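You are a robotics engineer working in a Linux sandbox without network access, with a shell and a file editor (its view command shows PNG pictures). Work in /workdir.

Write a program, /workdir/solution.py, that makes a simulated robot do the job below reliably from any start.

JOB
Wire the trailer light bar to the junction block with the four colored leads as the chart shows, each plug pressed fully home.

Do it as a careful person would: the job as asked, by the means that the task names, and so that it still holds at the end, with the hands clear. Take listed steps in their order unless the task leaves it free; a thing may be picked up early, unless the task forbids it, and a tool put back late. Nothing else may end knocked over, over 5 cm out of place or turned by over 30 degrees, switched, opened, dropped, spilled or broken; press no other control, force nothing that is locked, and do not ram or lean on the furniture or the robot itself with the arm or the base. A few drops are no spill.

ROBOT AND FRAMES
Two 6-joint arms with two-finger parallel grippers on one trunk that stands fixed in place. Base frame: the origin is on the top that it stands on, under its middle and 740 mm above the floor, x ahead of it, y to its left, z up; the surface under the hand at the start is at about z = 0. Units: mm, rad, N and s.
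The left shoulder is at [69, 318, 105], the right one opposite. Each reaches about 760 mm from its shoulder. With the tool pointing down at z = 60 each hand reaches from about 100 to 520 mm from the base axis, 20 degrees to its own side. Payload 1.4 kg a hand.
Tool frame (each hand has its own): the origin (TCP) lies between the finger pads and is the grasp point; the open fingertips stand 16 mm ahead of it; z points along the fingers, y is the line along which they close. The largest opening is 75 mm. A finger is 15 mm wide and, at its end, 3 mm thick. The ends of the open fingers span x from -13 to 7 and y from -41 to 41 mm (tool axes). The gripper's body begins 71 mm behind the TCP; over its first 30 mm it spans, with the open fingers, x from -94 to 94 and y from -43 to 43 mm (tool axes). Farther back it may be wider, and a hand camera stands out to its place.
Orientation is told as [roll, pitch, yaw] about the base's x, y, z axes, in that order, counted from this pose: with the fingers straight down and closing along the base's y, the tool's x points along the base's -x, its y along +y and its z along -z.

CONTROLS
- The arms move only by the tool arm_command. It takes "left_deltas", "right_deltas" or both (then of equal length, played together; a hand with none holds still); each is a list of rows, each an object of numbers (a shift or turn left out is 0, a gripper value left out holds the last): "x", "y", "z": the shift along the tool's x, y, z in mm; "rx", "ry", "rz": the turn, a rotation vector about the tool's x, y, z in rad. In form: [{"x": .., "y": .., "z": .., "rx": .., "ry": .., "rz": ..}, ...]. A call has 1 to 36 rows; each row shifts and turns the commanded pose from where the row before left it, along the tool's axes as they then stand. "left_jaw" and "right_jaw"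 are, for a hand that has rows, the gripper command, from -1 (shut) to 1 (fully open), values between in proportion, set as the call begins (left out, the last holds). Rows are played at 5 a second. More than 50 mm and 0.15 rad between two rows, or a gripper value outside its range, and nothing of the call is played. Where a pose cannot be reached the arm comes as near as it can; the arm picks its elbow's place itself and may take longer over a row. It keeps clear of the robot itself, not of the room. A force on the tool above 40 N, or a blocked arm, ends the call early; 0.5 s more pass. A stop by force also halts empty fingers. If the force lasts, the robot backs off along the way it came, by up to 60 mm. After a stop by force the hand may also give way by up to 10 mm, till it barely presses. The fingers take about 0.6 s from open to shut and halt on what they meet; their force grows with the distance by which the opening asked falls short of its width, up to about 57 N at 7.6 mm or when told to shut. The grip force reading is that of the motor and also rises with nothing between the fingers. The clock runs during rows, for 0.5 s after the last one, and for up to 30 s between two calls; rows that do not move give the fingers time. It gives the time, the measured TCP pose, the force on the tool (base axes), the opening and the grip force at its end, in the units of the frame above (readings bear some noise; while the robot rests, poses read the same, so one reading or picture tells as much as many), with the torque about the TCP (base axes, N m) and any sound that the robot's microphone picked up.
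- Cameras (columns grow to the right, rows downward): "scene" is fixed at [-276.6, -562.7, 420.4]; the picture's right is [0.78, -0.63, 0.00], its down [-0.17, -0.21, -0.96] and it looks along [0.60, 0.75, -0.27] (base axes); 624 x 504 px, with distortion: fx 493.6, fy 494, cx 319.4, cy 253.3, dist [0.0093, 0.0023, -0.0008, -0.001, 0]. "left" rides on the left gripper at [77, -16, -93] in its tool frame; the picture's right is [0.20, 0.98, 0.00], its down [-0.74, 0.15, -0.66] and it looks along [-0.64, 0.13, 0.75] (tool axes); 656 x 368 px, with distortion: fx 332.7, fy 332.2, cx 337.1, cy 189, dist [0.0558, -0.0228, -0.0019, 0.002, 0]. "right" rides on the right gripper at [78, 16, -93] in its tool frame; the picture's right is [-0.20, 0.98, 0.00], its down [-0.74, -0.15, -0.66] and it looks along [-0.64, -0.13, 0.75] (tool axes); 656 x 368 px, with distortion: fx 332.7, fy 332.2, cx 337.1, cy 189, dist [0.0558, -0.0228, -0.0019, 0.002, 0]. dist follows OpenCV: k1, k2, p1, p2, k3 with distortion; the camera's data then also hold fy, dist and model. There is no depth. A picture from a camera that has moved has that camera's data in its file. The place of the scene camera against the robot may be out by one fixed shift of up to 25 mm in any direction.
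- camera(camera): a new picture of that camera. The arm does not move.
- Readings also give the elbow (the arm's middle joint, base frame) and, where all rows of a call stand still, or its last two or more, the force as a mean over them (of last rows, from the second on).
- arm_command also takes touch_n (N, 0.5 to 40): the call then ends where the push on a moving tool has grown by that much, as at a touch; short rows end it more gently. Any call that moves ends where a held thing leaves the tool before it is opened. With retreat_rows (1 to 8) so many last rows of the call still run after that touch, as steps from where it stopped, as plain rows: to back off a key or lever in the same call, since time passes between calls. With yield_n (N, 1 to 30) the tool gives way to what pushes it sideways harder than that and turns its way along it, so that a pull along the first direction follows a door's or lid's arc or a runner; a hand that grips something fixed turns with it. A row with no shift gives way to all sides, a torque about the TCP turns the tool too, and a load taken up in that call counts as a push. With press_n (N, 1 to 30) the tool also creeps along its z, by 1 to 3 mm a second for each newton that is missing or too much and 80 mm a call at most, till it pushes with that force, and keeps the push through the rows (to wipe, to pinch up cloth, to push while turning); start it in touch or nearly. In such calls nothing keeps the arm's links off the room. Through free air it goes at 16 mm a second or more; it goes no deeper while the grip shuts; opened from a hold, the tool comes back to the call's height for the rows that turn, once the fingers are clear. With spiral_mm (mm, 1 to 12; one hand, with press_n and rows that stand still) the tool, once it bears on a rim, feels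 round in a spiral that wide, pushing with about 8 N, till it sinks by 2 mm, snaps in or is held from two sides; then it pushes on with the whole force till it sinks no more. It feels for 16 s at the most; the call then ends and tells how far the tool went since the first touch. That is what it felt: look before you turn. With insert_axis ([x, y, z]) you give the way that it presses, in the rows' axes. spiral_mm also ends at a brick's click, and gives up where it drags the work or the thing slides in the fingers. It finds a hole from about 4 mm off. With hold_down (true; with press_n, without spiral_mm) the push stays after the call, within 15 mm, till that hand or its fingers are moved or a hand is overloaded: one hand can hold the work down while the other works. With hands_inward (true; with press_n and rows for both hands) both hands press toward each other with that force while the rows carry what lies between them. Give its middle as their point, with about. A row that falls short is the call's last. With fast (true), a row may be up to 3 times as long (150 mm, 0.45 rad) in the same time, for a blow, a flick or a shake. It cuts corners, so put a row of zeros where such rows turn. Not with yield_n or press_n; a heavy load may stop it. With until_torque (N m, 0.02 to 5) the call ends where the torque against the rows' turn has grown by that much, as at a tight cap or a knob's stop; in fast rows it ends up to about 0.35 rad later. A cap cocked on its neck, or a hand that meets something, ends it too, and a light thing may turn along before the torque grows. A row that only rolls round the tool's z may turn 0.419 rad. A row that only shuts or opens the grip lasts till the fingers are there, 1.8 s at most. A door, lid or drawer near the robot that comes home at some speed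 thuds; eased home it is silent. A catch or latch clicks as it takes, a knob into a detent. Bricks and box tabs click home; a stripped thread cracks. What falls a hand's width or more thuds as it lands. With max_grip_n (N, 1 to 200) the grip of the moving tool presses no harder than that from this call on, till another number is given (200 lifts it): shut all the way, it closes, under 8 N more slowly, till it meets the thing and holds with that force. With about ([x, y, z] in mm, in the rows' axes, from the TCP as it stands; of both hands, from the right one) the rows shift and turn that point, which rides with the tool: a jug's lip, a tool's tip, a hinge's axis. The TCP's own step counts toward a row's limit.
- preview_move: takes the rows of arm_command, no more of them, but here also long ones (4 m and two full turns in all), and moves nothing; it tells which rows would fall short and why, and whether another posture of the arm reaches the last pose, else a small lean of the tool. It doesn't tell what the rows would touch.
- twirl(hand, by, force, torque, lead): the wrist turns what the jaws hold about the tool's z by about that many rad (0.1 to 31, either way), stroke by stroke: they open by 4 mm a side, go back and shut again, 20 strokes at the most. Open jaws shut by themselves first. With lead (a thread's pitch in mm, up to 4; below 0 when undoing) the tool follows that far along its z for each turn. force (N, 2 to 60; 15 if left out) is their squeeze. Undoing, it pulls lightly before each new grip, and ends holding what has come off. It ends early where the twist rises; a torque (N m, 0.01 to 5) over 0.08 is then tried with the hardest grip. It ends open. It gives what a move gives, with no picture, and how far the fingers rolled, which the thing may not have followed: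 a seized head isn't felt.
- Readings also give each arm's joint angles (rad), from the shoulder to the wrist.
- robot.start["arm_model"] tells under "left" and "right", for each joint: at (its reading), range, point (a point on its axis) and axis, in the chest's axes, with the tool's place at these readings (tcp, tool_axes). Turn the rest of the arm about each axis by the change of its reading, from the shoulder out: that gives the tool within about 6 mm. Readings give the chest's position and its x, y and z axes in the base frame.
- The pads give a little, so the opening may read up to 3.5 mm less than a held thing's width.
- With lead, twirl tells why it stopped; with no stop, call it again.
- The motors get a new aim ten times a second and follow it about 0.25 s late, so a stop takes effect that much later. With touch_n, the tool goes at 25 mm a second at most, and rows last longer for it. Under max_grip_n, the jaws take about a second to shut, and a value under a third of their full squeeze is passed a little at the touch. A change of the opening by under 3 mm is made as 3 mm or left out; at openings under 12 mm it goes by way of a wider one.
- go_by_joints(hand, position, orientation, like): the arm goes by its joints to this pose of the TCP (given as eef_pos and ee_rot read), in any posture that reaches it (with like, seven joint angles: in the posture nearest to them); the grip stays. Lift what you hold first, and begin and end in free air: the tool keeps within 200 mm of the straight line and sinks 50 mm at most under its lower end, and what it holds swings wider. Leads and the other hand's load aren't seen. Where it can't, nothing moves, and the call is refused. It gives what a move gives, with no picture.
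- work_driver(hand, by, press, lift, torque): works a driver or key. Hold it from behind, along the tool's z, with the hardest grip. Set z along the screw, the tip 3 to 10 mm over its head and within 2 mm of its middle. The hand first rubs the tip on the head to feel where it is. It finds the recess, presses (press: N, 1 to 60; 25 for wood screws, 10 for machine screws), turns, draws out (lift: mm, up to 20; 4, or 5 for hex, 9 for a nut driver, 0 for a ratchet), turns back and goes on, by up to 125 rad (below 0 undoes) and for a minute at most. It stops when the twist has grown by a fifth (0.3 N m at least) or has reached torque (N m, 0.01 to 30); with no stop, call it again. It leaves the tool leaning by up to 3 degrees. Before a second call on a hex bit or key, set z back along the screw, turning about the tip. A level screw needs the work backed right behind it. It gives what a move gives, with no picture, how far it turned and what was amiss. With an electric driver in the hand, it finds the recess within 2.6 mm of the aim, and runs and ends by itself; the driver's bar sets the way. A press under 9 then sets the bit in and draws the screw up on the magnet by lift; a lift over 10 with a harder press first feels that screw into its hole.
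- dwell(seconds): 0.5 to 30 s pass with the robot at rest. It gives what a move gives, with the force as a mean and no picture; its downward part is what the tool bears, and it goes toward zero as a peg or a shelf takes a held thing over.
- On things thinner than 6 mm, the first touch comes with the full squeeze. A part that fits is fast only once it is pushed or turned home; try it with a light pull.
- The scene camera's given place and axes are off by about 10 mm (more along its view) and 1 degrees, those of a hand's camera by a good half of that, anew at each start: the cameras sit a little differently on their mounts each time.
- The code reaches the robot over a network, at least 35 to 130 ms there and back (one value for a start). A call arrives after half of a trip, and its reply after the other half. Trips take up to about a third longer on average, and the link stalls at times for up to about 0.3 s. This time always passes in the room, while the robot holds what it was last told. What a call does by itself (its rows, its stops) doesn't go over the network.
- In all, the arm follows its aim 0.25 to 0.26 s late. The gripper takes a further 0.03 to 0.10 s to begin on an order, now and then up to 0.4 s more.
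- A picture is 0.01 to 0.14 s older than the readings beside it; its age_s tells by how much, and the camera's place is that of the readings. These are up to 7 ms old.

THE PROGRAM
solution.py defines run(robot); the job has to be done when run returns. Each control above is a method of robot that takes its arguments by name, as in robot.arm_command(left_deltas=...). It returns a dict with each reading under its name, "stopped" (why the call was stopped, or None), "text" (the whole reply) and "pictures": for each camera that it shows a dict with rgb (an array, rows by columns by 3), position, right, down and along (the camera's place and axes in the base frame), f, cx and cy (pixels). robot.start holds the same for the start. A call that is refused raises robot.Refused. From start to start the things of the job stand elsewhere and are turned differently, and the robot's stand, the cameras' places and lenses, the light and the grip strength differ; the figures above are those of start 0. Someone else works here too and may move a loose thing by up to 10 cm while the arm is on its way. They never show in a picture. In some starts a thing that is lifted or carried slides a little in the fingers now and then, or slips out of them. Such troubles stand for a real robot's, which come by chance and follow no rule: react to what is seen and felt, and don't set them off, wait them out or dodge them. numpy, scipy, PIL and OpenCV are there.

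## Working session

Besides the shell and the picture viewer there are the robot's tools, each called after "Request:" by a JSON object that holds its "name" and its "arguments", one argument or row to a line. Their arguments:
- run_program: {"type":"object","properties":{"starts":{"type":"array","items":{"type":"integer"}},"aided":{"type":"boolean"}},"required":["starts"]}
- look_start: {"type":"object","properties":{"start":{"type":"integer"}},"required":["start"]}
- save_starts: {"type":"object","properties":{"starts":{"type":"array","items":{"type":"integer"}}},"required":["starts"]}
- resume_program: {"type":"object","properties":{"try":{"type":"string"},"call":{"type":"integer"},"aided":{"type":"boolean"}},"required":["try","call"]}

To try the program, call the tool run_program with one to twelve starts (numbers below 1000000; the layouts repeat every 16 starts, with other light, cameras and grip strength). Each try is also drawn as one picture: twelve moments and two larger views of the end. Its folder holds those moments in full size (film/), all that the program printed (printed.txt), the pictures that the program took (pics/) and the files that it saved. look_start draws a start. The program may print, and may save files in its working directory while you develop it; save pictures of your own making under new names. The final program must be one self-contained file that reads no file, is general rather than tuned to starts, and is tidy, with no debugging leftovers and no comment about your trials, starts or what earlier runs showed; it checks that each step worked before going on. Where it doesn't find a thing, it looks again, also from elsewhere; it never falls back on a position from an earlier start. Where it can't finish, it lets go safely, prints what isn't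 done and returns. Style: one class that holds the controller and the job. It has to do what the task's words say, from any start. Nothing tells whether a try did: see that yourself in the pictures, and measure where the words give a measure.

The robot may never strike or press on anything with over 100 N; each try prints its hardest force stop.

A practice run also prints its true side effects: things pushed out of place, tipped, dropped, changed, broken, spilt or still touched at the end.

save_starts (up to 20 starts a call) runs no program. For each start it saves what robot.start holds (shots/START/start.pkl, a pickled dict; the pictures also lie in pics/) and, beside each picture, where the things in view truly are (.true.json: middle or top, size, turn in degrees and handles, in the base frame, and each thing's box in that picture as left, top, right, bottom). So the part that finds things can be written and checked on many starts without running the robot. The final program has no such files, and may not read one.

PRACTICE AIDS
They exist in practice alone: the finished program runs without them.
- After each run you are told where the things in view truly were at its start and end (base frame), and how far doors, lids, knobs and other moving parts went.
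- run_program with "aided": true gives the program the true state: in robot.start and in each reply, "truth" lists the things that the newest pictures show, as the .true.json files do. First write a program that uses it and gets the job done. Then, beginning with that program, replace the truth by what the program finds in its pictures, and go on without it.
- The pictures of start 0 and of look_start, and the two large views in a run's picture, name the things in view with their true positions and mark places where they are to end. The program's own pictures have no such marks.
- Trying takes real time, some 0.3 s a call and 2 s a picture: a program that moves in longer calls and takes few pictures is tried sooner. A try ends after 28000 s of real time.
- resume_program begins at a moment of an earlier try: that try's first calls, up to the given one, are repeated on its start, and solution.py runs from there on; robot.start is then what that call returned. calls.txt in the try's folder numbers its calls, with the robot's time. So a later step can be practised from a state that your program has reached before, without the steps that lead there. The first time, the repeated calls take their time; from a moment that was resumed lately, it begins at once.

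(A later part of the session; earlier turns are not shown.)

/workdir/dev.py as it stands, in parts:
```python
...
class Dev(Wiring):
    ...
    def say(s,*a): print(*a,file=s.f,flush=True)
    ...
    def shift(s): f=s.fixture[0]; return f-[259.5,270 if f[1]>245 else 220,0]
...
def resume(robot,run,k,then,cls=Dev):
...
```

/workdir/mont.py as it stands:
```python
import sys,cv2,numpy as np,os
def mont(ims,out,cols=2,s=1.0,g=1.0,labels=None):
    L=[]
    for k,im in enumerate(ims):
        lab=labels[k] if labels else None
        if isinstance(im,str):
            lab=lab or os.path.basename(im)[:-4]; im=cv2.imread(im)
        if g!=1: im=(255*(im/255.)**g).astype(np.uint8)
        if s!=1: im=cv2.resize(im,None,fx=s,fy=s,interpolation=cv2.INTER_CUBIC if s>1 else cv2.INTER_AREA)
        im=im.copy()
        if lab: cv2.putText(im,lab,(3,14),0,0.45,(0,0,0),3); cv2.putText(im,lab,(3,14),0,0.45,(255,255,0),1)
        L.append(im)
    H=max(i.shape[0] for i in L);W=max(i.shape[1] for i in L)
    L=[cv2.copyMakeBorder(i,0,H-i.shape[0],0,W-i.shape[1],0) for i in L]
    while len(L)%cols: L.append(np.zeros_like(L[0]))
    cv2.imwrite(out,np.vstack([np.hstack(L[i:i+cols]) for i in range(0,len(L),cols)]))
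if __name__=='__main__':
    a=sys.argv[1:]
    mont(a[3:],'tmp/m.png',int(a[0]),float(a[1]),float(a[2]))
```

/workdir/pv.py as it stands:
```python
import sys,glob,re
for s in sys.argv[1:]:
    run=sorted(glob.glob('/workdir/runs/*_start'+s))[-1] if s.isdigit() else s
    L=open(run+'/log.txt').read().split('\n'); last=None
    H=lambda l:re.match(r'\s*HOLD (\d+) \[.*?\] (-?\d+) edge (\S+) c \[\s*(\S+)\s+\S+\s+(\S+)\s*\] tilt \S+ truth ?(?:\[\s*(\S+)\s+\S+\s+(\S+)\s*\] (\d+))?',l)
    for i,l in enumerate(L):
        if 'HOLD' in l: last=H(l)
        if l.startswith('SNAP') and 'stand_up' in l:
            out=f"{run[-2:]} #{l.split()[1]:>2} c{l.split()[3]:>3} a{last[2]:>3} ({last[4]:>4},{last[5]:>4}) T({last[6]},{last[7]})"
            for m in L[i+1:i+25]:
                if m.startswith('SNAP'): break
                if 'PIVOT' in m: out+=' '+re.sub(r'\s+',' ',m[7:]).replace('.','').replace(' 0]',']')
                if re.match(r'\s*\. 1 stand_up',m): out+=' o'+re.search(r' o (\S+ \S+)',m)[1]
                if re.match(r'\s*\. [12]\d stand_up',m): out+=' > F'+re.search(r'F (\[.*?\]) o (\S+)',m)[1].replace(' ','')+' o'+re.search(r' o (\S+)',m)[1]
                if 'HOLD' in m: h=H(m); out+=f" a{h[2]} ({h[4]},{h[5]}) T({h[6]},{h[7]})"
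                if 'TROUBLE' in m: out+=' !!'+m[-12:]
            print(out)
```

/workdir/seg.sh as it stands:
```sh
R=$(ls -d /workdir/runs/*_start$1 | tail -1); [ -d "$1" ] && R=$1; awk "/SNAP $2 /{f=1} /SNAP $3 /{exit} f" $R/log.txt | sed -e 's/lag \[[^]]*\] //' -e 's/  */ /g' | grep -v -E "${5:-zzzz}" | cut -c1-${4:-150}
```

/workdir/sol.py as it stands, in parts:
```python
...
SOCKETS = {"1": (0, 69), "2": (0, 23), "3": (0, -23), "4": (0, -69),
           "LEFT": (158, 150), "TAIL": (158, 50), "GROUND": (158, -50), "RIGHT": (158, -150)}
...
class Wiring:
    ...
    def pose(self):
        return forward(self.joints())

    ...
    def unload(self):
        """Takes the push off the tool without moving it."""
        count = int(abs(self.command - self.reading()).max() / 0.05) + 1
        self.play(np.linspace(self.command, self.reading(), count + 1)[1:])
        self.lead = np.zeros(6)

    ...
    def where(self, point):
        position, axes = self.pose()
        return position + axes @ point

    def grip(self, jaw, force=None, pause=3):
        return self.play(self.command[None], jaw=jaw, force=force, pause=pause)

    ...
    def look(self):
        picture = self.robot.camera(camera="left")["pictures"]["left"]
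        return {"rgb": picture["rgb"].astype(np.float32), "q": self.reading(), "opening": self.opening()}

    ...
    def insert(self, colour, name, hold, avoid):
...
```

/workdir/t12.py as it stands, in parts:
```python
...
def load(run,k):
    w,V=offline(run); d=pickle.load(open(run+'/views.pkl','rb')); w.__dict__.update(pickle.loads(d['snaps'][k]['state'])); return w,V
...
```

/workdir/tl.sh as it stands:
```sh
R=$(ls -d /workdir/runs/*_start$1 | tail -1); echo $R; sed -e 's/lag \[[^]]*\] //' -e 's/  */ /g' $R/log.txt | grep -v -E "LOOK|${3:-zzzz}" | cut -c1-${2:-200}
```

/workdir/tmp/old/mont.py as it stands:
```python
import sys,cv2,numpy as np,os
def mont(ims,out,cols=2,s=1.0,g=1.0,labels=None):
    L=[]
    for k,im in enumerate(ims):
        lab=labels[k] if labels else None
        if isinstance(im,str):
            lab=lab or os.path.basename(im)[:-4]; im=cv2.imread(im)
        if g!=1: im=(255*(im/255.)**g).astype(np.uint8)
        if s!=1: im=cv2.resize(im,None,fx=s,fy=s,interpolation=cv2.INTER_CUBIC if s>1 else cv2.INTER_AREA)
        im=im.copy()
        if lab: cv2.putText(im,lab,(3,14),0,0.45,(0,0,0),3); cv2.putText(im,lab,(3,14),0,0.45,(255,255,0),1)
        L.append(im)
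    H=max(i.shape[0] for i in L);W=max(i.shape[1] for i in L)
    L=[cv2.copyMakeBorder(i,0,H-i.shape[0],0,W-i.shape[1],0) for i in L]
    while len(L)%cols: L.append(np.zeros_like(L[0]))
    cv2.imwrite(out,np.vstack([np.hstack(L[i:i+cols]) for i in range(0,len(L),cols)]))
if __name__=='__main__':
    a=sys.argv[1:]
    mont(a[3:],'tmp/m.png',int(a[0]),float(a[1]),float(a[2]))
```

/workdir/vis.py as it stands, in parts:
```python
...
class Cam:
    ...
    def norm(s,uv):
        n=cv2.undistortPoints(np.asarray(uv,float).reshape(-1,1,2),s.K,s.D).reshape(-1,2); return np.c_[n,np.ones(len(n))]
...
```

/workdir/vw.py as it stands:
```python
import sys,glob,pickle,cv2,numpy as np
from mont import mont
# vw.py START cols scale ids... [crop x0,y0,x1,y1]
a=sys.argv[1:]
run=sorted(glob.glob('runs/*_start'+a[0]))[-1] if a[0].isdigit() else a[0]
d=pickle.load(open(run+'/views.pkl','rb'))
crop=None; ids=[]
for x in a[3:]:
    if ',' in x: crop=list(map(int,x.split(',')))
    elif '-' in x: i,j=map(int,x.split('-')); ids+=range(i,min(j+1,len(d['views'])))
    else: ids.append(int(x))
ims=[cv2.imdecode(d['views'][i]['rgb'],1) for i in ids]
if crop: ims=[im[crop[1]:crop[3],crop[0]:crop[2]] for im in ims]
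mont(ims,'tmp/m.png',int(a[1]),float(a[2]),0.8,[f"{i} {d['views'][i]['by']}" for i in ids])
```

```bash
cd /workdir && sh seg.sh runs/040_start25 6 14 150 "LOOK|travel<view_of|travel<approach|let_go|confirm" | cut -c1-150; python vw.py 25 4 0.56 13 14 15 17 18 19 24 25
```

```text
SNAP 6 call 192 connect ['brown', 'TAIL']
PICK brown [-119. 70. 7.] 189 cost 5.48 angle 90 lean 17
 find 12 brown [(0.81, [-118, 72, 7], 185)] truth [([-1, 23, 54], 0), ([-118, 68, 14], 66)]
 find 13 brown [(0.81, [-118, 71, 7], 184)] truth [([-1, 23, 54], 0), ([-117, 68, 12], 77)]
GRASP q 0 cost 5.5 tilt 0.0 lean 0.3 off [8.3 3.6 0.3]
 . 1 pick<pick t 399.6 p [147. 292.8 35.4] F [1.4, -0.3, 1.4] o 25.0 0.0 
 . 4 pick<pick t 401.0 p [146.1 292.7 24.1] F [0.7, -0.1, 10.6] o 24.6 0.1 
 . 3 push<pick t 402.3 p [146.8 292.6 24. ] F [0.7, 0.9, 10.0] o 24.6 0.0 
 . 1 grip<close_on t 404.6 p [147.7 291.4 23. ] F [1.7, -0.1, 10.2] o 14.7 14.1 
 . 1 grip<close_on t 405.8 p [148. 291.5 21.8] F [0.0, 0.5, 9.4] o 24.6 0.1 
 . 6 close_on<close_on t 407.6 p [145.7 292.7 29.4] F [-0.8, -1.0, 1.2] o 25.0 0.2 
 . 1 grip<close_on t 410.2 p [145.3 293.5 28.8] F [0.7, 0.6, 1.7] o 13.8 10.8 
 . 6 push<close_on t 412.0 p [147.7 294.8 22.6] F [1.4, 0.8, 11.4] o 14.1 11.5 
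 . 1 grip<close_on t 413.4 p [147.9 295.1 21. ] F [-1.3, -0.1, 8.2] o 14.1 4.4 
 . 3 unload<close_on t 414.5 p [146.5 296.4 22. ] F [0.2, -0.1, -0.7] o 13.8 4.7 
 . 1 grip<close_on t 415.9 p [146.5 296.3 22. ] F [0.6, -1.3, 0.6] o 13.8 14.0 
SQUARED 8 13.8
 . 4 pick<pick t 417.3 p [169.2 294.6 54.6] F [-0.5, -1.0, -1.5] o 13.8 14.5 
 HOLD 14 [31.3 -0.7 13.5] 95 edge 0.37 c [ 9.9 -0.7 15.5] tilt 95 truth [17. 0. 11.5] 92
SNAP 7 call 211 stand_up ['brown']
 PIVOT [ 9. 93. 0.] slant 80
 . 4 travel<carry t 419.0 p [204.2 306.1 78.8] F [0.6, 0.4, -1.0] o 13.8 14.8 
 . 4 travel<carry t 420.5 p [245.8 336.7 79.8] F [-0.3, -1.1, 0.3] o 13.8 14.1 
 . 4 travel<carry t 421.9 p [259.3 357. 36.1] F [0.7, 0.6, 1.3] o 13.4 14.4 
 . 1 stand_up<stand_up t 423.6 p [259.1 353. 31.2] F [1.7, 0.9, 2.0] o 13.8 5.7 
 . 12 stand_up<stand_up t 425.8 p [259.1 323.9 55.9] F [-0.2, -2.4, -1.4] o 0.0 40.4 ['stopped in row 8 (left hand): the held thing left the tool; the
 . 1 grip<stand_up t 427.2 p [259.4 324.2 55.9] F [-0.2, -0.2, -0.1] o 0.0 40.4 
 . 1 unload<stand_up t 427.9 p [259.3 324.3 55.9] F [1.2, 0.3, 0.5] o 0.0 40.7 
 . 4 stand_up<stand_up t 429.4 p [259.2 347.7 85.7] F [-1.0, -1.5, -1.3] o 0.0 40.7 
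TROUBLE the brown plug slipped out
SNAP 8 call 221 connect ['brown', 'TAIL']
PICK brown [ 7. 122. 7.] 243 cost 0.4 angle 61 lean 0
 find 16 brown [(0.86, [6, 121, 8], 247)] truth [([-1, 23, 54], 0), ([8, 121, 13], 62)]
 find 17 brown [(0.9, [10, 121, 7], 239)] truth [([-1, 23, 54], 0), ([12, 121, 10], 78)]
GRASP q 0 cost 0.6 tilt 0.2 lean 0.0 off [ 4.4 7.3 -0.7]
 . 3 pick<pick t 445.4 p [269.8 352.2 33.9] F [1.9, 1.7, -0.5] o 25.0 0.0 
 . 3 pick<pick t 446.6 p [270.1 351.4 18.7] F [1.1, 2.0, 7.2] o 25.0 0.0 
 . 1 grip<close_on t 449.2 p [269.2 351.7 18.7] F [-0.4, 2.0, 5.2] o 13.4 10.4 
 . 4 pick<pick t 450.6 p [281.2 375.4 55.4] F [-2.3, -1.4, -0.4] o 13.4 10.6 
 HOLD 18 [29.2 0. 17.2] 80 edge 0.49 c [ 8. 0. 13.4] tilt 91 truth [ 9.2 -1.6 11.9] 91
SNAP 9 call 233 stand_up ['brown']
 PIVOT [ 9. 93. 0.] slant 58
 . 5 travel<carry t 452.5 p [274.6 360.2 81.4] F [1.4, 0.9, -0.4] o 13.4 10.4 
 . 4 travel<carry t 453.9 p [265.8 352. 79.9] F [2.3, 0.9, 0.9] o 13.4 10.5 
 . 4 travel<carry t 455.2 p [261.7 350.6 39.8] F [0.3, 1.3, 1.7] o 13.4 10.1 
 . 1 stand_up<stand_up t 457.0 p [262.1 343.7 37.4] F [0.5, 0.2, -0.4] o 13.8 5.1 
 . 12 stand_up<stand_up t 460.9 p [264.9 324.3 53.5] F [0.1, 0.0, -0.6] o 0.0 29.5 ['stopped in row 12 (left hand): the held thing left the tool; the 
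 . 1 grip<stand_up t 462.3 p [264.9 324.1 53.6] F [-0.5, 0.2, -0.4] o 0.0 29.5 
 . 1 unload<stand_up t 463.1 p [264.9 324.1 53.6] F [-0.3, -0.3, 0.9] o 0.0 28.8 
 . 4 stand_up<stand_up t 464.5 p [262.1 345.1 82. ] F [-1.6, -1.9, -0.8] o 0.0 29.3 
TROUBLE the brown plug slipped out
SNAP 10 call 243 connect ['brown', 'TAIL']
PICK brown [ 6. 123. 7.] 246 cost 3.5 angle 90 lean 0
 find 20 brown [(0.83, [8, 125, 6], 70)] truth [([-1, 23, 54], 0), ([7, 122, 14], 58)]
 find 21 brown [(0.88, [9, 127, 7], 71)] truth [([-1, 23, 54], 0), ([8, 123, 13], 65)]
GRASP q 2 cost 3.5 tilt 0.0 lean 0.0 off [ 0. 0. -2.]
 . 1 pick<pick t 479.6 p [260.6 348.9 32.2] F [0.2, -0.9, 0.7] o 25.0 0.0 
 . 3 pick<pick t 480.8 p [262.1 348.8 17.5] F [-1.5, 0.3, 6.1] o 25.0 0.1 
 . 1 grip<close_on t 483.6 p [261.6 349. 17.6] F [-0.2, 0.4, 4.8] o 13.4 12.6 
 . 4 pick<pick t 485.0 p [261.9 339.1 54.7] F [0.7, 0.4, 0.4] o 13.4 13.0 
SNAP 11 call 254 lay_down ['brown']
 . 4 travel<carry t 486.6 p [275.5 370.9 77.9] F [-0.7, -0.9, -1.1] o 13.4 13.6 
 . 3 travel<carry t 487.8 p [279.8 379.6 44.2] F [-0.6, 0.2, 1.8] o 13.4 12.8 
 . 5 lay_down<lay_down t 489.4 p [272.6 419.9 19.6] F [-0.7, -2.1, -0.5] o 13.4 13.0 
LAID brown [ 20. 200. 9.] 100
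SNAP 12 call 259 connect ['brown', 'TAIL']
PICK brown [ 19. 194. 7.] 206 cost 1.0 angle 90 lean 0
 find 23 brown [(0.75, [20, 192, 7], 204)] truth [([-1, 23, 54], 0), ([19, 191, 7], 90)]
 find 24 brown [(0.75, [20, 192, 7], 204), (0.69, [35, 197, 5], 15)] truth [([-1, 23, 54], 0), ([19, 191, 7], 90)]
GRASP q 0 cost 1.0 tilt 0.0 lean 0.0 off [ 7.8 3.4 -2. ]
 . 1 pick<pick t 508.7 p [280.8 417.4 33.9] F [1.5, 0.5, 0.8] o 25.6 0.0 
 . 4 pick<pick t 510.1 p [280.6 415.3 18.1] F [-1.3, -0.6, 4.1] o 25.6 0.2 
 . 1 grip<close_on t 512.7 p [280. 416.4 18. ] F [-0.1, 0.5, 2.7] o 13.4 11.0 
 . 4 pick<pick t 514.1 p [304.9 426.3 54.6] F [-2.5, -1.7, -0.9] o 13.4 11.9 
 HOLD 25 [27.5 0. 10.3] 89 edge 0.41 c [6. 0. 9.8] tilt 89 truth [9. 0.2 9.1] 90
SNAP 13 call 270 stand_up ['brown']
 PIVOT [ 9. 93. 0.] slant 74
 . 5 travel<carry t 516.0 p [295. 400.8 78.4] F [1.5, 2.4, 0.0] o 13.4 10.8 
 . 4 travel<carry t 517.3 p [283.7 377.8 78.8] F [1.0, 1.0, 0.6] o 13.4 11.4 
 . 4 travel<carry t 518.7 p [268.6 360.5 78.8] F [2.2, 1.1, 0.2] o 13.4 11.7 
 . 4 travel<carry t 520.1 p [264.9 356.1 34.3] F [0.1, -0.4, 0.7] o 13.4 12.4 
 . 1 stand_up<stand_up t 521.9 p [264.1 349.2 28. ] F [-0.1, -0.1, 0.0] o 13.8 5.1 
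 . 12 stand_up<stand_up t 524.9 p [262.3 321.9 53.7] F [-1.9, 1.6, -0.5] o 13.1 0.1 
 . 1 grip<stand_up t 525.4 p [266.5 321.9 53.9] F [0.4, 2.4, -0.4] o 0.0 36.8 ['stopped in row 1 (left hand): the held thing left the tool; the comman
 . 1 unload<stand_up t 526.1 p [267.4 324. 53.5] F [-0.2, -0.2, 0.3] o 0.0 36.7 
 . 4 stand_up<stand_up t 527.5 p [267.5 346.2 84.4] F [-1.2, -1.8, -0.7] o 0.0 36.5 
TROUBLE the brown plug slipped outls: cannot access '/workdir/runs/*_startruns/040_start25': No such file or directory
```

View /workdir/tmp/m.png

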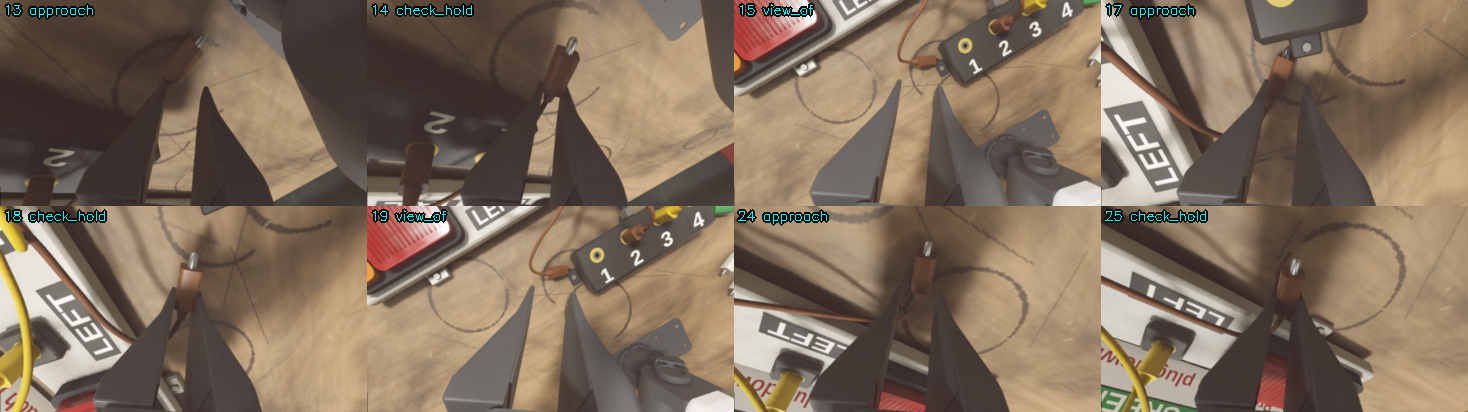

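```bash
cd /workdir && python pv.py runs/039_start* runs/040_start25 | sed -e 's/ o1[0-9.]* [0-9.]* > F\[[^]]*\]//' | awk '{a=$0; if (a ~ /a [67][0-9] \(/ && a !~ /!!/ && a ~ /\) a([0-9]|[12][0-9]) /) {n++} else print a} END {print n, "plain"}' | cut -c1-150
```

```text
16 # 1 c 26 a 55 ( 5.2,13.8) T(5.2,16.4)  [-34 93] slant 46 o13.9 a19 (-4.1,20.1) T(-1.9,20.8)
16 # 4 c 68 a 78 ( 7.4,13.8) T(8.8,12.5)  [-34 93] slant 49 o13.9 a14 (-3.,21.3) T(-1.,21.4)
16 # 7 c104 a 55 ( 5.4,15.2) T(7.4,17.9)  [-34 93] slant 46 o13.9 a17 (-3.7,20.7) T(-1.7,21.7)
16 #12 c173 a 91 ( 8.1,11.6) T(9.4,12.2)  [-34 -93] slant 62 o13.9 a12 (-2.7,20.2) T(-0.9,21.9)
16 #15 c211 a 78 ( 7.6,12.7) T(8.9,13.1)  [-34 -93] slant 49 o13.9 a16 (-3.5,21.3) T(-1.8,22.7)
16 #18 c260 a 80 ( 9.1,13.2) T(8.9,12.7)  [-34 -93] slant 51 o13.9 a8 (-1.3,19.9) T(-0.1,21.8)
16 #21 c294 a 60 (  6.,15.6) T(2.5,17.6)  [-34 -93] slant 46 o13.9 a17 (-3.4,20.9) T(-2.1,22.4)
16 #25 c350 a 59 ( 5.6,15.4) T(2.9,15.8)  [-34 -93] slant 46 o13.9 a24 (-4.6,21.1) T(-3.9,23.4)
17 # 1 c 26 a 63 ( 4.4,14.9) T(6.8,14.7)  [-34 93] slant 46 o13.8 a19 (-4.7,20.9) T(-3.5,20.6)
17 # 4 c 61 a 78 (  6.,13.9) T(7.2,12.7)  [-34 93] slant 49 o13.8 a18 (-4.6,22.3) T(-3.,21.1)
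17 # 7 c 96 a 54 ( 5.3, 15.) T(7.2,16.7)  [-34 93] slant 46 o13.8 a17 (-4.7,22.4) T(-3.1,21.5)
17 #11 c144 a 80 ( 9.7, 6.2) T(10.8,6.4)  [ 9 93] slant 65 o13.8 a40 (3.9,10.3) T(2.1,14.6)
17 #12 c154 a 40 ( 3.9,10.3) T(2.1,14.6)  [-34 93] slant 40 o13.8 a32 (-3.8,19.4) T(-0.4,15.8)
17 #15 c196 a 58 ( 2.6,16.4) T(4.6,18.7)  [-34 -93] slant 46 o13.8 a21 (-5.5,21.) T(-3.8,20.4)
17 #18 c232 a 80 ( 7.9,14.6) T(9.5,15.8)  [-34 -93] slant 51 o13.8 a12 (-2.7,22.4) T(-2.5,23.8)
17 #21 c266 a 77 ( 7.2,12.7) T(8.1,15.2)  [-34 -93] slant 48 o13.8 a18 (-3.7,21.6) T(-3.1,23.6)
17 #24 c303 a 71 ( 1.4,13.9) T(1.9,13.4)  [-34 -93] slant 46 o13.8 a32 (-6.6,21.3) T(-2.3,18.4)
18 # 1 c 26 a 53 ( 7.4,12.4) T(8.,15.6)  [ 9 93] slant 46 o13.9 a13 (-3.4,20.3) T(-2.1,20.4)
18 # 6 c 97 a 77 ( 4.7, 11.) T(7.8,10.8)  [ 9 93] slant 48 o13.9 a15 (-4.2,18.) T(-2.3,16.7)
18 # 9 c133 a 53 ( 8.7, 13.) T(8.9,16.1)  [-34 93] slant 46 o13.9 a8 (-2.3,20.1) T(-1.2,20.)
18 #14 c182 a 65 ( 4.6, 17.) T(8.6,15.8)  [-34 93] slant 46 !!t on the way
18 #19 c219 a 79 ( 7.1,13.4) T(13.4,11.4)  [-34 93] slant 64 o13.9 a2 (0.2,19.5) T(1.,19.1)
18 #22 c254 a 79 ( 6.7,12.1) T(9.2,12.8)  [-34 -93] slant 50 o13.9 a12 (-3.2,18.5) T(-2.5,19.9)
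18 #25 c289 a 80 ( 8.3, 11.) T(10.3,12.2)  [-34 -93] slant 51 o13.9 a10 (-2.8,19.3) T(-1.4,20.)
18 #28 c323 a 51 ( 7.7, 12.) T(6.8,17.5)  [-34 -93] slant 46 o13.9 a13 (-2.2,18.9) T(-2.1,20.7)
18 #33 c407 a 77 ( 9.9, 12.) T(12.2,13.4)  [-34 -93] slant 48 o13.9 a28 (1.8,19.2) T(2.3,21.)
19 # 1 c 26 a 52 ( 6.2,13.4) T(7.,17.6)  [-34 93] slant 46 o13.8 a18 (-4.1,20.9) T(-1.8,21.3)
19 # 4 c 64 a 80 ( 7.7,13.7) T(9.8,12.7)  [-34 93] slant 52 o13.9 a14 (-3.3,22.4) T(-1.,21.5)
19 # 7 c 99 a 65 (  5.,17.5) T(5.6,18.7)  [-34 93] slant 46 o13.9 a16 (-3.9,22.8) T(-1.1,22.)
19 #10 c137 a 59 ( 7.8,17.8) T(6.,20.2)  [-34 93] slant 46 o13.8 a18 (-3.8,24.8) T(-1.5,25.4)
19 #13 c174 a 65 ( 6.4,14.4) T(7.7,17.5)  [-34 -93] slant 46 o13.9 a22 (-5.1,23.8) T(-2.6,24.8)
19 #16 c211 a 91 ( 7.3, 9.1) T(15.3,7.3)  [-34 -93] slant 62 o13.8 a5 (-1.2,17.8) T(2.2,18.5)
19 #19 c245 a 66 (  8., 14.) T(6.8,18.7)  [-34 -93] slant 46 o13.8 a17 (-3.5,21.) T(-1.9,23.3)
19 #22 c280 a 63 (-0.9,15.3) T(-0.2,14.1)  [-34 -93] slant 46 o13.8 a21 (-5.9,18.9) T(-3.2,17.5)
20 # 1 c 26 a 53 ( 6.2,13.7) T(5.9,17.3)  [-34 93] slant 46 o13.9 a16 (-4.,22.2) T(-1.2,21.3)
20 # 6 c 89 a 81 ( 8.1,14.4) T(9.9,14.1)  [-34 93] slant 52 o13.9 a24 (-5.1,24.8) T(-3.7,25.6)
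20 # 9 c124 a 59 ( 5.9,15.4) T(6.1,18.5)  [-34 93] slant 46 o13.9 a18 (-4.1,22.1) T(-2.1,21.9)
20 #16 c194 a 60 (  7.,16.5) T(6.8,17.9)  [-34 93] slant 46 o13.9 a12 (-2.5,22.2) T(-0.6,22.6)
20 #22 c340 a 55 ( 3.9,17.3) T(3.4,23.8)  [-34 -93] slant 46 o13.9 a26 (-5.8,25.5) T(-4.8,26.1)
20 #25 c389 a 79 (  9.,12.5) T(8.5,13.5)  [-34 -93] slant 50 o0.0 !! slipped out
20 #27 c411 a 53 ( 4.8,13.3) T(3.1,16.5)  [-34 -93] slant 46 o13.9 a27 (-4.9,21.7) T(-2.4,21.)
20 #30 c446 a 58 ( 5.4,14.9) T(4.1,17.8)  [-34 -93] slant 46 o13.9 a16 (-2.5,18.4) T(-2.5,22.1)
20 #37 c530 a 90 ( 9.5,11.2) T(9.6,11.5)  [-34 -93] slant 69 o10.8 !! slipped out
20 #41 c583 a 58 ( 3.4,14.6) T(2.4,15.7)  [-34 -93] slant 46 o13.9 a28 (-5.5,22.7) T(-3.2,22.2)
21 # 1 c 33 a 70 ( 3.4,16.1) T(6.5,15.)  [-34 93] slant 46 o13.9 a20 (-5.1,21.7) T(-2.4,20.6)
21 # 6 c105 a 81 ( 6.3,13.5) T(9.3,12.9)  [-34 93] slant 52 o13.9 a15 (-3.2,20.9) T(-1.2,21.4)
21 # 9 c141 a 54 ( 5.9,14.1) T(7.2,18.4)  [-34 93] slant 46 o13.9 a17 (-3.9,21.8) T(-1.6,21.7)
21 #14 c193 a 60 ( 6.8, 16.) T(6.7,16.8)  [-34 93] slant 46 o13.9 a11 (-2.2,21.7) T(-1.,21.6)
21 #17 c230 a 54 ( 5.1,14.9) T(5.8,17.7)  [-34 -93] slant 46 o13.9 a18 (-4.4,20.6) T(-2.4,20.4)
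21 #20 c266 a 55 (10.7,16.6) T(10.7,20.7)  [-34 -93] slant 46 o13.9 a6 (-0.7,25.1) T(-0.,26.5)
21 #23 c300 a 59 ( 4.1,14.5) T(3.6,16.1)  [-34 -93] slant 46 o13.9 a20 (-4.7,20.) T(-3.8,19.5)
21 #26 c335 a 60 ( 3.1,15.2) T(3.2,14.6)  [-34 -93] slant 46 o13.9 a64 (-1.,13.8) T(2.3,18.3)
21 #27 c344 a 64 ( -1.,13.8) T(2.3,18.3)  [-34 -93] slant 46 o13.9 a31 (-7.,21.6) T(-5.8,21.4)
25 # 1 c 26 a 53 ( 6.8,13.5) T(7.3,16.)  [-34 93] slant 46 o13.8 a19 (-4.6,23.1) T(-2.5,21.9)
25 # 7 c 88 a 55 (11.1,13.8) T(12.,17.)  [-34 93] slant 46 o13.8 a18 (-3.7,24.8) T(-2.7,25.1)
25 #20 c371 a 54 ( 6.2,15.2) T(6.1,18.2)  [-34 -93] slant 46 o13.8 a18 (-4.6,22.9) T(-3.1,22.8)
25 #23 c409 a 67 ( 8.6,15.6) T(8.6,17.1)  [-34 -93] slant 46 o13.8 a12 (-2.5,24.6) T(-1.4,25.2)
25 #30 c479 a 59 ( 5.6,15.8) T(5.3,18.)  [-34 -93] slant 46 o13.8 a15 (-2.8,20.9) T(-1.9,21.8)
25 #33 c520 a 69 ( 7.3,14.7) T(7.5,13.8)  [-34 -93] slant 46 o13.8 a19 (-1.1,22.4) T(-0.4,22.7)
28 # 1 c 26 a 53 ( 6.8,14.2) T(6.9,16.1)  [-34 93] slant 46 o13.8 a16 (-4.,22.9) T(-2.3,22.9)
28 # 4 c 63 a 80 (  7.,14.3) T(8.5,13.1)  [-34 93] slant 51 o13.9 a16 (-4.1,22.5) T(-1.8,22.)
28 # 7 c 98 a 60 ( 5.6,16.2) T(5.7,17.4)  [-34 93] slant 46 o13.8 a19 (-4.9,22.8) T(-2.7,22.)
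28 #12 c153 a 79 ( 8.2, 13.) T(7.8,13.5)  [-34 93] slant 64 o13.8 a20 (-4.4,23.6) T(-1.7,22.8)
28 #15 c190 a 68 ( 7.8,15.4) T(8.,18.3)  [-34 -93] slant 46 o13.8 a18 (-4.5,24.8) T(-3.5,24.5)
28 #18 c226 a 89 ( 9.2, 10.) T(11.7,9.7)  [-34 -93] slant 61 o13.8 a10 (-2.6,21.2) T(-0.5,20.9)
28 #21 c260 a 59 ( 5.5,15.3) T(3.1,16.7)  [-34 -93] slant 46 o13.8 a25 (-4.7,23.6) T(-4.9,26.5)
28 #24 c295 a 72 ( 5.4,20.2) T(4.2,20.7)  [-34 -93] slant 46 o13.8 a18 (-4.1,25.3) T(-3.2,26.2)
25 # 3 c159 a 70 ( 5.1,14.9) T(4.8,14.3)  [-34 93] slant 53 o13.8 a26 (-5.8,22.9) T(-3.9,20.5)
25 # 7 c211 a 95 ( 9.9,15.5) T(17.,11.5)  [ 9 93] slant 80 o0.0 !! slipped out
25 # 9 c233 a 80 (  8.,13.4) T(9.2,11.9)  [ 9 93] slant 58 o0.0 !! slipped out
25 #13 c270 a 89 (  6., 9.8) T(9.,9.1)  [ 9 93] slant 74 o13.1 !! slipped out
25 #15 c300 a 89 ( 7.1, 9.9) T(9.9,8.4)  [ 9 93] slant 74 o13.8 a31 (-7.5,23.3) T(-5.7,22.)
 plain
```

```bash
cd /workdir && cat > t23.py <<'E'
import sys,glob,pickle,re,numpy as np
from sol import SOCKETS
for run in sys.argv[1:]:
    d=pickle.load(open(run+'/views.pkl','rb')); V=d['views']; H={}
    dep=re.findall(r"PRESS True(.*?)depth (\S+)\n(?:.*\n){1,3}DONE \w+ (\w+)",open(run+'/log.txt').read()); dep={n:(x,'snap' in s) for s,x,n in dep}
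    for i,v in enumerate(V):
        if v['fixture'] is None: continue
        y0=270 if v['fixture'][0][1]>245 else 220
        for t in v['truth']:
            if 'plug' in t['name']:
                c=np.array(t['centre'])-[258,y0,0]
                for k in v['seated']:
                    if np.hypot(*(c[:2]-SOCKETS[k]))<5 and 45<c[2]<66:
                        s=f"{c[2]:.0f}/{t.get('tilt')}"; L=H.setdefault(k,[])
                        if not L or L[-1][1]!=s: L.append((i,s))
    for k,L in H.items():
        if any(s[:2]!='54' for i,s in L): print(run[-11:],k,dep.get(k),' '.join(f'{i}:{s}' for i,s in L)[:150])
E
python t23.py runs/039_start* runs/030_start31
```

```text
039_start16 4 ('-9.8', True) 49:55/2 59:55/1 62:55/2
039_start16 1 ('-9.6', True) 65:55/3
039_start18 LEFT ('-9.6', True) 13:54/0 36:55/2 39:55/1 75:55/0
039_start18 3 ('-9.7', True) 23:54/1 27:54/0 29:54/1 36:55/3 44:55/2
039_start18 2 ('-9.5', True) 29:55/2 33:55/1 36:55/0 41:55/1
039_start18 GROUND ('-9.7', True) 64:55/2 73:55/1 74:55/2
039_start19 1 ('-9.4', True) 57:55/3
039_start21 RIGHT ('-9.7', True) 45:55/3 49:55/2 55:55/1 63:55/0
039_start25 LEFT ('-9.8', True) 13:55/1 25:55/0
039_start25 RIGHT ('-10.4', True) 131:54/2 137:55/2 138:55/1 161:55/0
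039_start25 GROUND ('-10.1', True) 154:55/3 159:55/2 161:55/1
039_start25 1 ('-9.7', True) 161:55/4
039_start28 LEFT ('-9.7', True) 13:55/2 19:55/1 25:55/0
039_start28 3 ('-9.5', True) 19:55/3 23:55/2
039_start28 RIGHT ('-9.5', True) 40:55/2 45:55/1 57:55/2
030_start31 LEFT ('-9.9', True) 13:55/2 18:55/1
030_start31 TAIL ('-8.7', True) 39:56/4
030_start31 RIGHT ('-10.0', True) 45:55/2 49:55/1
030_start31 GROUND ('-10.1', True) 57:55/2 61:55/1
```

```bash
cd /workdir && python - <<'E'
import pickle
d=pickle.load(open('runs/039_start28/views.pkl','rb')); V=d['views']
for t in V[19]['truth']: print(t)
E
sh seg.sh runs/039_start28 2 3 200 "LOOK|travel" 2>/dev/null; sh seg.sh runs/030_start31 14 15 200 "LOOK|travel" 2>/dev/null | tail -12; grep -n "INSERT brown TAIL" -B1 runs/030_start31/log.txt
```

```text
{'name': 'white lamp lead', 'centre': [188.0, 25.0, 3.0], 'corners': [[233.0, -58.0, 2.0], [172.0, 135.0, 7.0], [132.0, 121.0, 7.0], [201.0, -67.0, 2.0]], 'top_z': 7.0}
{'name': 'white bullet plug', 'centre': [125.0, 141.0, 7.0], 'size': [14.0, 14.0, 48.0], 'yaw': -179.0, 'tilt': 90, 'foot_top_z': [0.0, 14.0]}
{'name': 'white bullet plug', 'centre': [165.0, 155.0, 7.0], 'size': [14.0, 14.0, 48.0], 'yaw': 50.0, 'tilt': 90, 'foot_top_z': [0.0, 14.0]}
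{'name': 'brown lamp lead', 'centre': [207.0, 509.0, 3.0], 'corners': [[259.0, 590.0, 2.0], [231.0, 601.0, 2.0], [144.0, 417.0, 7.0], [183.0, 400.0, 7.0]], 'top_z': 7.0}
{'name': 'brown bullet plug', 'centre': [136.0, 397.0, 7.0], 'size': [14.0, 14.0, 48.0], 'yaw': 127.0, 'tilt': 90, 'foot_top_z': [0.0, 14.0]}
{'name': 'brown bullet plug', 'centre': [174.0, 380.0, 7.0], 'size': [14.0, 14.0, 48.0], 'yaw': 60.0, 'tilt': 90, 'foot_top_z': [0.0, 14.0]}
{'name': 'yellow lamp lead', 'centre': [303.0, 389.0, 106.0], 'corners': [[416.0, 422.0, 86.0], [287.0, 454.0, 115.0], [242.0, 427.0, 92.0], [260.0, 248.0, 76.0]], 'top_z': 120.0}
{'name': 'yellow bullet plug', 'centre': [259.0, 247.0, 55.0], 'size': [14.0, 14.0, 48.0], 'yaw': -149.0, 'tilt': 3, 'foot_top_z': [31.0, 79.0]}
{'name': 'yellow bullet plug', 'centre': [416.0, 420.0, 55.0], 'size': [14.0, 14.0, 48.0], 'yaw': -109.0, 'tilt': 1, 'foot_top_z': [31.0, 78.0]}
{'name': 'green lamp lead', 'centre': [304.0, -65.0, 3.0], 'corners': [[329.0, 46.0, 7.0], [287.0, 42.0, 7.0], [281.0, -157.0, 2.0], [311.0, -160.0, 2.0]], 'top_z': 7.0}
{'name': 'green bullet plug', 'centre': [285.0, 64.0, 7.0], 'size': [14.0, 14.0, 48.0], 'yaw': 115.0, 'tilt': 90, 'foot_top_z': [0.0, 14.0]}
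{'name': 'green bullet plug', 'centre': [327.0, 68.0, 7.0], 'size': [14.0, 14.0, 48.0], 'yaw': 73.0, 'tilt': 90, 'foot_top_z': [0.0, 14.0]}
SNAP 2 call 34 insert ['yellow', 'LEFT']
INSERT yellow LEFT
 HOLD 12 [ 1.9 0. 43.6] 16 edge 0.53 c [-4.1 0. 22.9] tilt 0 truth [-3.4 2.4 22.9] 0
 RING (array([0.3, 1.8, 0. ]), 32)
 . 4 probe<probe t 81.4 p [418.8 404.3 90.5] F [-0.2, 0.5, 0.9] o 13.0 53.9 
 . 4 probe<probe t 82.8 p [418.8 406.8 85.2] F [-0.5, -0.9, 4.1] o 13.0 54.4 
 PROBE h -1.0 off -1.7 -0.5 F 4.1
 . 2 rise<insert t 83.8 p [418.3 406.8 93.7] F [-2.0, -0.4, -1.0] o 13.0 53.4 
 . 4 probe<probe t 85.2 p [413. 408.4 87.7] F [0.2, 0.3, 1.3] o 13.0 53.9 
 . 5 probe<probe t 86.7 p [413.8 407.2 84.8] F [2.0, 1.4, 4.8] o 13.0 54.3 
 PROBE h -0.7 off 0.1 1.9 F 4.8
 . 2 rise<insert t 87.7 p [412.4 406.9 92. ] F [0.4, 1.2, -1.1] o 13.0 54.8 
 . 3 probe<probe t 88.9 p [413. 409.3 89.5] F [1.2, -0.6, 1.0] o 13.0 53.7 
 . 5 probe<probe t 90.5 p [412.4 408.1 81.9] F [-0.1, -0.4, 6.0] o 13.0 54.1 
 PROBE h -3.6 off -0.4 -0.0 F 6.0
 . 8 push<press t 92.7 p [411.2 406.9 73.4] F [-1.7, 0.1, 19.5] o 13.0 55.0 ['heard: snap']
 . 3 push<press t 93.9 p [408.5 407.1 69.6] F [-0.5, 0.0, 25.9] o 13.0 53.8 
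 . 3 unload<press t 95.0 p [412.3 408.1 75.9] F [0.3, 0.6, 3.0] o 13.0 54.1 
 PRESS True heard: snap depth -9.7
 . 1 grip<insert t 96.6 p [412.2 408.1 75.9] F [1.2, 0.5, 1.2] o 25.0 0.1 
 . 8 rise<insert t 98.8 p [412.7 408.7 122.4] F [-1.4, 0.1, -2.1] o 25.0 0.0 
DONE yellow LEFT az 250 t 98.8
SNAP 14 call 210 connect ['green', 'RIGHT']
PICK green [ 36. -209. 7.] 85 cost 0.3 angle 70 lean 0
 find 40 green [(0.93, [78, -211, 7], 85), (0.92, [36, -206, 8], 83)] truth [([37, -206, 7], 90), ([78, -211, 7], 90)]
 find 41 green [(0.91, [35, -206, 7], 83), (0.9, [78, -211, 7], 87)] truth [([37, -206, 7], 90), ([78, -211, 7], 90)]
GRASP q 0 cost 0.3 tilt 0.35 lean -0.0 off [-0.6 -5.4 0.1]
 . 3 pick<pick t 376.8 p [296.4 57.2 28.5] F [2.5, -4.0, -0.1] o 24.8 0.0 
 . 3 pick<pick t 378.0 p [297.4 56.9 18.8] F [1.0, -4.4, 5.0] o 24.8 0.1 
 . 1 grip<close_on t 380.8 p [296.1 57.6 18.8] F [-0.8, -1.1, 3.7] o 13.5 16.1 
 . 4 pick<pick t 382.2 p [294.5 32. 53.4] F [-2.7, 3.3, -0.5] o 13.5 15.9 
 HOLD 42 [23.9 -0.1 22.8] 65 edge 0.57 c [ 4.4 -0.1 13.7] tilt 85 truth [ 4.6 1.2 14.5] 90
256-SNAP 13 call 188 insert ['brown', 'TAIL']
257:INSERT brown TAIL
```

```bash
cd /workdir && cat > x6.py <<'E'
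import sol
from dev import *
class Z(Dev):
    def tell(s,tag):
        s.look(); p,R=s.pose(); T=sorted([t for t in s.truth if 'plug' in t['name']],key=lambda t:np.linalg.norm(np.array(t['centre'])+s.shift()-p))[0]
        s.say('  TELL',tag,T['centre'],T['tilt'],T['foot_top_z'],'ball',(s.where(s.ball)-s.hole).round(1),'F',s.state['left_ft_force'],s.heard); s.heard=''
    def press(s,axes,ball,hole):
        r=super().press(axes,ball,hole); s.ball,s.hole=ball,hole
        if not r: return r
        s.tell('pressed'); s.grip(20,pause=2); s.tell('open')
        here=s.where(ball); ax=s.pose()[1]
        for pull,push in ((3,4),(5,8),(7,12),(9,16)):
            s.grip(0,force=200,pause=4); s.push(here,ax,ball,-pull,3); s.tell(f'pull {pull}'); s.unload(); s.grip(20,pause=2); s.tell('  open')
            s.grip(0,force=200,pause=4); s.push(here,ax,ball,push,3); s.tell(f'push {push}'); s.unload(); s.grip(20,pause=2); s.tell('  open')
        return r
def go(w,colour,name,hold): w.insert(colour,name,hold,[])
E
cat > solution.py <<'E'
import sys; sys.path.insert(0,'/workdir')
from x6 import *
def run(robot): resume(robot,'039_start28',2,go,Z)
E
```

```text
(no output)
```

Request:
{"name": "resume_program", "arguments": {
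  "try": "039_start28",
  "call": 34,
  "aided": true
}}

```text
start 28: the program ran to its end; ended at 142 s after 69 calls; force stops 0; side effects: none; picture: runs/041_start28/film.png
truly, at the start (base frame, mm): white lamp lead middle [188.0, 25.0, 3.0]; white bullet plug middle [125.0, 141.0, 7.0], turned -179.0 degrees; white bullet plug middle [165.0, 155.0, 7.0], turned 50.0 degrees; brown lamp lead middle [207.0, 509.0, 3.0]; brown bullet plug middle [136.0, 397.0, 7.0], turned 127.0 degrees; brown bullet plug middle [174.0, 380.0, 7.0], turned 19.0 degrees; yellow lamp lead middle [293.0, 541.0, 3.0]; yellow bullet plug middle [275.0, 410.0, 7.0], turned 128.0 degrees; yellow bullet plug middle [317.0, 411.0, 7.0], turned 155.0 degrees; green lamp lead middle [304.0, -65.0, 3.0]; green bullet plug middle [285.0, 64.0, 7.0], turned 115.0 degrees; green bullet plug middle [327.0, 68.0, 7.0], turned 73.0 degrees
truly, at the end (base frame, mm): white lamp lead middle [188.0, 25.0, 3.0]; white bullet plug middle [125.0, 141.0, 7.0], turned -179.0 degrees; white bullet plug middle [165.0, 155.0, 7.0], turned 50.0 degrees; brown lamp lead middle [207.0, 509.0, 3.0]; brown bullet plug middle [174.0, 380.0, 7.0], turned 60.0 degrees; yellow lamp lead middle [369.0, 507.0, 56.0]; yellow bullet plug middle [299.0, 382.0, 8.0], turned 155.0 degrees; yellow bullet plug middle [416.0, 420.0, 54.0], turned -110.0 degrees; green lamp lead middle [304.0, -65.0, 3.0]; green bullet plug middle [285.0, 64.0, 7.0], turned 115.0 degrees; green bullet plug middle [327.0, 68.0, 7.0], turned 73.0 degrees; light bar chart middle [600.0, 261.0, 133.0], turned -91.0 degrees
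```

```bash
cd /workdir && sh tl.sh 28 150 "^ \. " 
```

```text
/workdir/runs/041_start28
SNAP 0 call 34 insert ['yellow', 'LEFT']
INSERT yellow LEFT
 HOLD 0 [ 1.7 0. 43.3] 16 edge 0.54 c [-4.1 0. 22.6] tilt 0 truth [-3.2 2.1 22.9] 0
 RING (array([0.3, 1.6, 0. ]), 32)
 PROBE h -1.0 off -0.4 0.3 F 4.6
 PROBE h -1.9 off 0.3 0.5 F 3.3
 PROBE h -3.0 off -0.7 -0.8 F 7.7
 PRESS True heard: snap depth -9.8
 TELL pressed [416.0, 420.0, 54.0] 1 [31.0, 78.0] ball [-0.9 0.2 -7.3] F [-0.7, 0.4, 5.4] heard: snap
 TELL open [416.0, 420.0, 54.0] 1 [31.0, 78.0] ball [-1.1 -0.2 -7.3] F [-1.2, 0.3, 1.2] 
 TELL pull 3 [416.0, 420.0, 54.0] 1 [31.0, 78.0] ball [-1.2 0.2 -6.8] F [-0.7, 0.0, -3.7] 
 TELL open [416.0, 420.0, 54.0] 1 [31.0, 78.0] ball [-1.4 0.4 -7.4] F [-1.5, -0.2, -1.2] 
 TELL push 4 [416.0, 420.0, 54.0] 1 [31.0, 78.0] ball [-1.3 -0.4 -7.6] F [-0.5, 1.5, 2.0] 
 TELL open [416.0, 420.0, 54.0] 1 [31.0, 78.0] ball [-1.1 -0. -7. ] F [0.3, -0.7, 0.4] 
 TELL pull 5 [416.0, 420.0, 54.0] 1 [31.0, 78.0] ball [-0.7 0.1 -6.5] F [-1.1, 0.3, -4.8] 
 TELL open [416.0, 420.0, 54.0] 1 [31.0, 78.0] ball [-1.2 0.3 -6.9] F [-0.6, -0.4, -0.7] 
 TELL push 8 [416.0, 420.0, 54.0] 1 [31.0, 78.0] ball [-1.7 -0.5 -8.6] F [-0.3, -0.2, 6.6] 
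 TELL open [416.0, 420.0, 54.0] 1 [31.0, 78.0] ball [-1.2 -0. -7. ] F [1.1, -0.1, 0.8] 
 TELL pull 7 [416.0, 420.0, 54.0] 1 [31.0, 78.0] ball [-0.9 0.8 -6.3] F [-1.3, -0.4, -6.4] 
 TELL open [416.0, 420.0, 54.0] 1 [31.0, 78.0] ball [-1.3 0.7 -7.4] F [-0.4, -0.8, -0.3] 
 TELL push 12 [416.0, 420.0, 54.0] 1 [31.0, 78.0] ball [-2.1 0.2 -8.8] F [-1.5, 0.7, 8.8] 
 TELL open [416.0, 420.0, 54.0] 1 [31.0, 78.0] ball [-1.6 0.8 -7.4] F [-1.4, -0.9, -0.1] 
 TELL pull 9 [416.0, 420.0, 54.0] 1 [31.0, 78.0] ball [-0.9 0.7 -5.9] F [-0.5, -0.6, -8.6] 
 TELL open [416.0, 420.0, 54.0] 1 [31.0, 78.0] ball [-1.2 0.4 -7. ] F [-0.5, 0.1, 0.4] 
 TELL push 16 [416.0, 420.0, 54.0] 1 [31.0, 78.0] ball [-1.9 -1.2 -9.4] F [1.6, 0.8, 13.7] 
 TELL open [416.0, 420.0, 54.0] 1 [31.0, 78.0] ball [-1.3 -0.1 -7.1] F [-0.9, 0.9, -0.8] 
DONE yellow LEFT az 250 t 141.9
real time 151 calls 71 band [5.251 9.54 8.002 8.19 8.213 5.511]
```

```bash
cd /workdir && cat > t24.py <<'E'
import sys,glob,pickle,re,numpy as np,collections
C=collections.Counter()
for run in sys.argv[1:]:
    d=pickle.load(open(run+'/views.pkl','rb')); S=set()
    for v in d['views']:
        for t in v['truth']:
            if 'plug' in t['name'] and 50<t['centre'][2]<60 and t['tilt']<8 and (abs(t['centre'][0]-258)<2 or abs(t['centre'][0]-416)<2) and v['by']=='view_of': S.add((round(t['centre'][1]/23),t['centre'][0]>300,t['tilt'],t['centre'][2],*t['foot_top_z']))
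    C.update(s[2:] for s in S)
for k in sorted(C): print(k,C[k])
E
python t24.py runs/039_start* runs/030_start*
python - <<'E'
import re
s=open('/workdir/x6.py').read()
s=s.replace("((3,4),(5,8),(7,12),(9,16))","((12,10),(15,10),(18,10),(21,14),(24,18))")
open('/workdir/x6.py','w').write(s)
E
```

```text
(0, 54.0, 31.0, 78.0) 60
(0, 55.0, 31.0, 78.0) 5
(0, 55.0, 31.0, 79.0) 1
(1, 54.0, 31.0, 78.0) 62
(1, 55.0, 31.0, 78.0) 13
(1, 55.0, 31.0, 79.0) 6
(2, 54.0, 31.0, 78.0) 6
(2, 55.0, 31.0, 78.0) 4
(2, 55.0, 31.0, 79.0) 15
(3, 55.0, 31.0, 79.0) 9
(4, 55.0, 31.0, 79.0) 3
(4, 55.0, 31.0, 80.0) 1
(4, 56.0, 32.0, 80.0) 1
```

Request:
{"name": "resume_program", "arguments": {
  "try": "039_start28",
  "call": 34,
  "aided": true
}}

```text
start 28: the program ran to its end; ended at 149 s after 78 calls; force stops 0; side effects: none; picture: runs/042_start28/film.png
truly, at the start (base frame, mm): white lamp lead middle [188.0, 25.0, 3.0]; white bullet plug middle [125.0, 141.0, 7.0], turned -179.0 degrees; white bullet plug middle [165.0, 155.0, 7.0], turned 50.0 degrees; brown lamp lead middle [207.0, 509.0, 3.0]; brown bullet plug middle [136.0, 397.0, 7.0], turned 127.0 degrees; brown bullet plug middle [174.0, 380.0, 7.0], turned 19.0 degrees; yellow lamp lead middle [293.0, 541.0, 3.0]; yellow bullet plug middle [275.0, 410.0, 7.0], turned 128.0 degrees; yellow bullet plug middle [317.0, 411.0, 7.0], turned 155.0 degrees; green lamp lead middle [304.0, -65.0, 3.0]; green bullet plug middle [285.0, 64.0, 7.0], turned 115.0 degrees; green bullet plug middle [327.0, 68.0, 7.0], turned 73.0 degrees
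truly, at the end (base frame, mm): white lamp lead middle [188.0, 25.0, 3.0]; white bullet plug middle [125.0, 141.0, 7.0], turned -179.0 degrees; white bullet plug middle [165.0, 155.0, 7.0], turned 50.0 degrees; brown lamp lead middle [207.0, 509.0, 3.0]; yellow lamp lead middle [331.0, 518.0, 26.0]; yellow bullet plug middle [289.0, 386.0, 7.0], turned 170.0 degrees; yellow bullet plug middle [430.0, 432.0, 47.0], turned -100.0 degrees; green lamp lead middle [304.0, -65.0, 3.0]; green bullet plug middle [285.0, 64.0, 7.0], turned 115.0 degrees; green bullet plug middle [327.0, 68.0, 7.0], turned 73.0 degrees; light bar chart middle [600.0, 261.0, 133.0], turned -91.0 degrees
```

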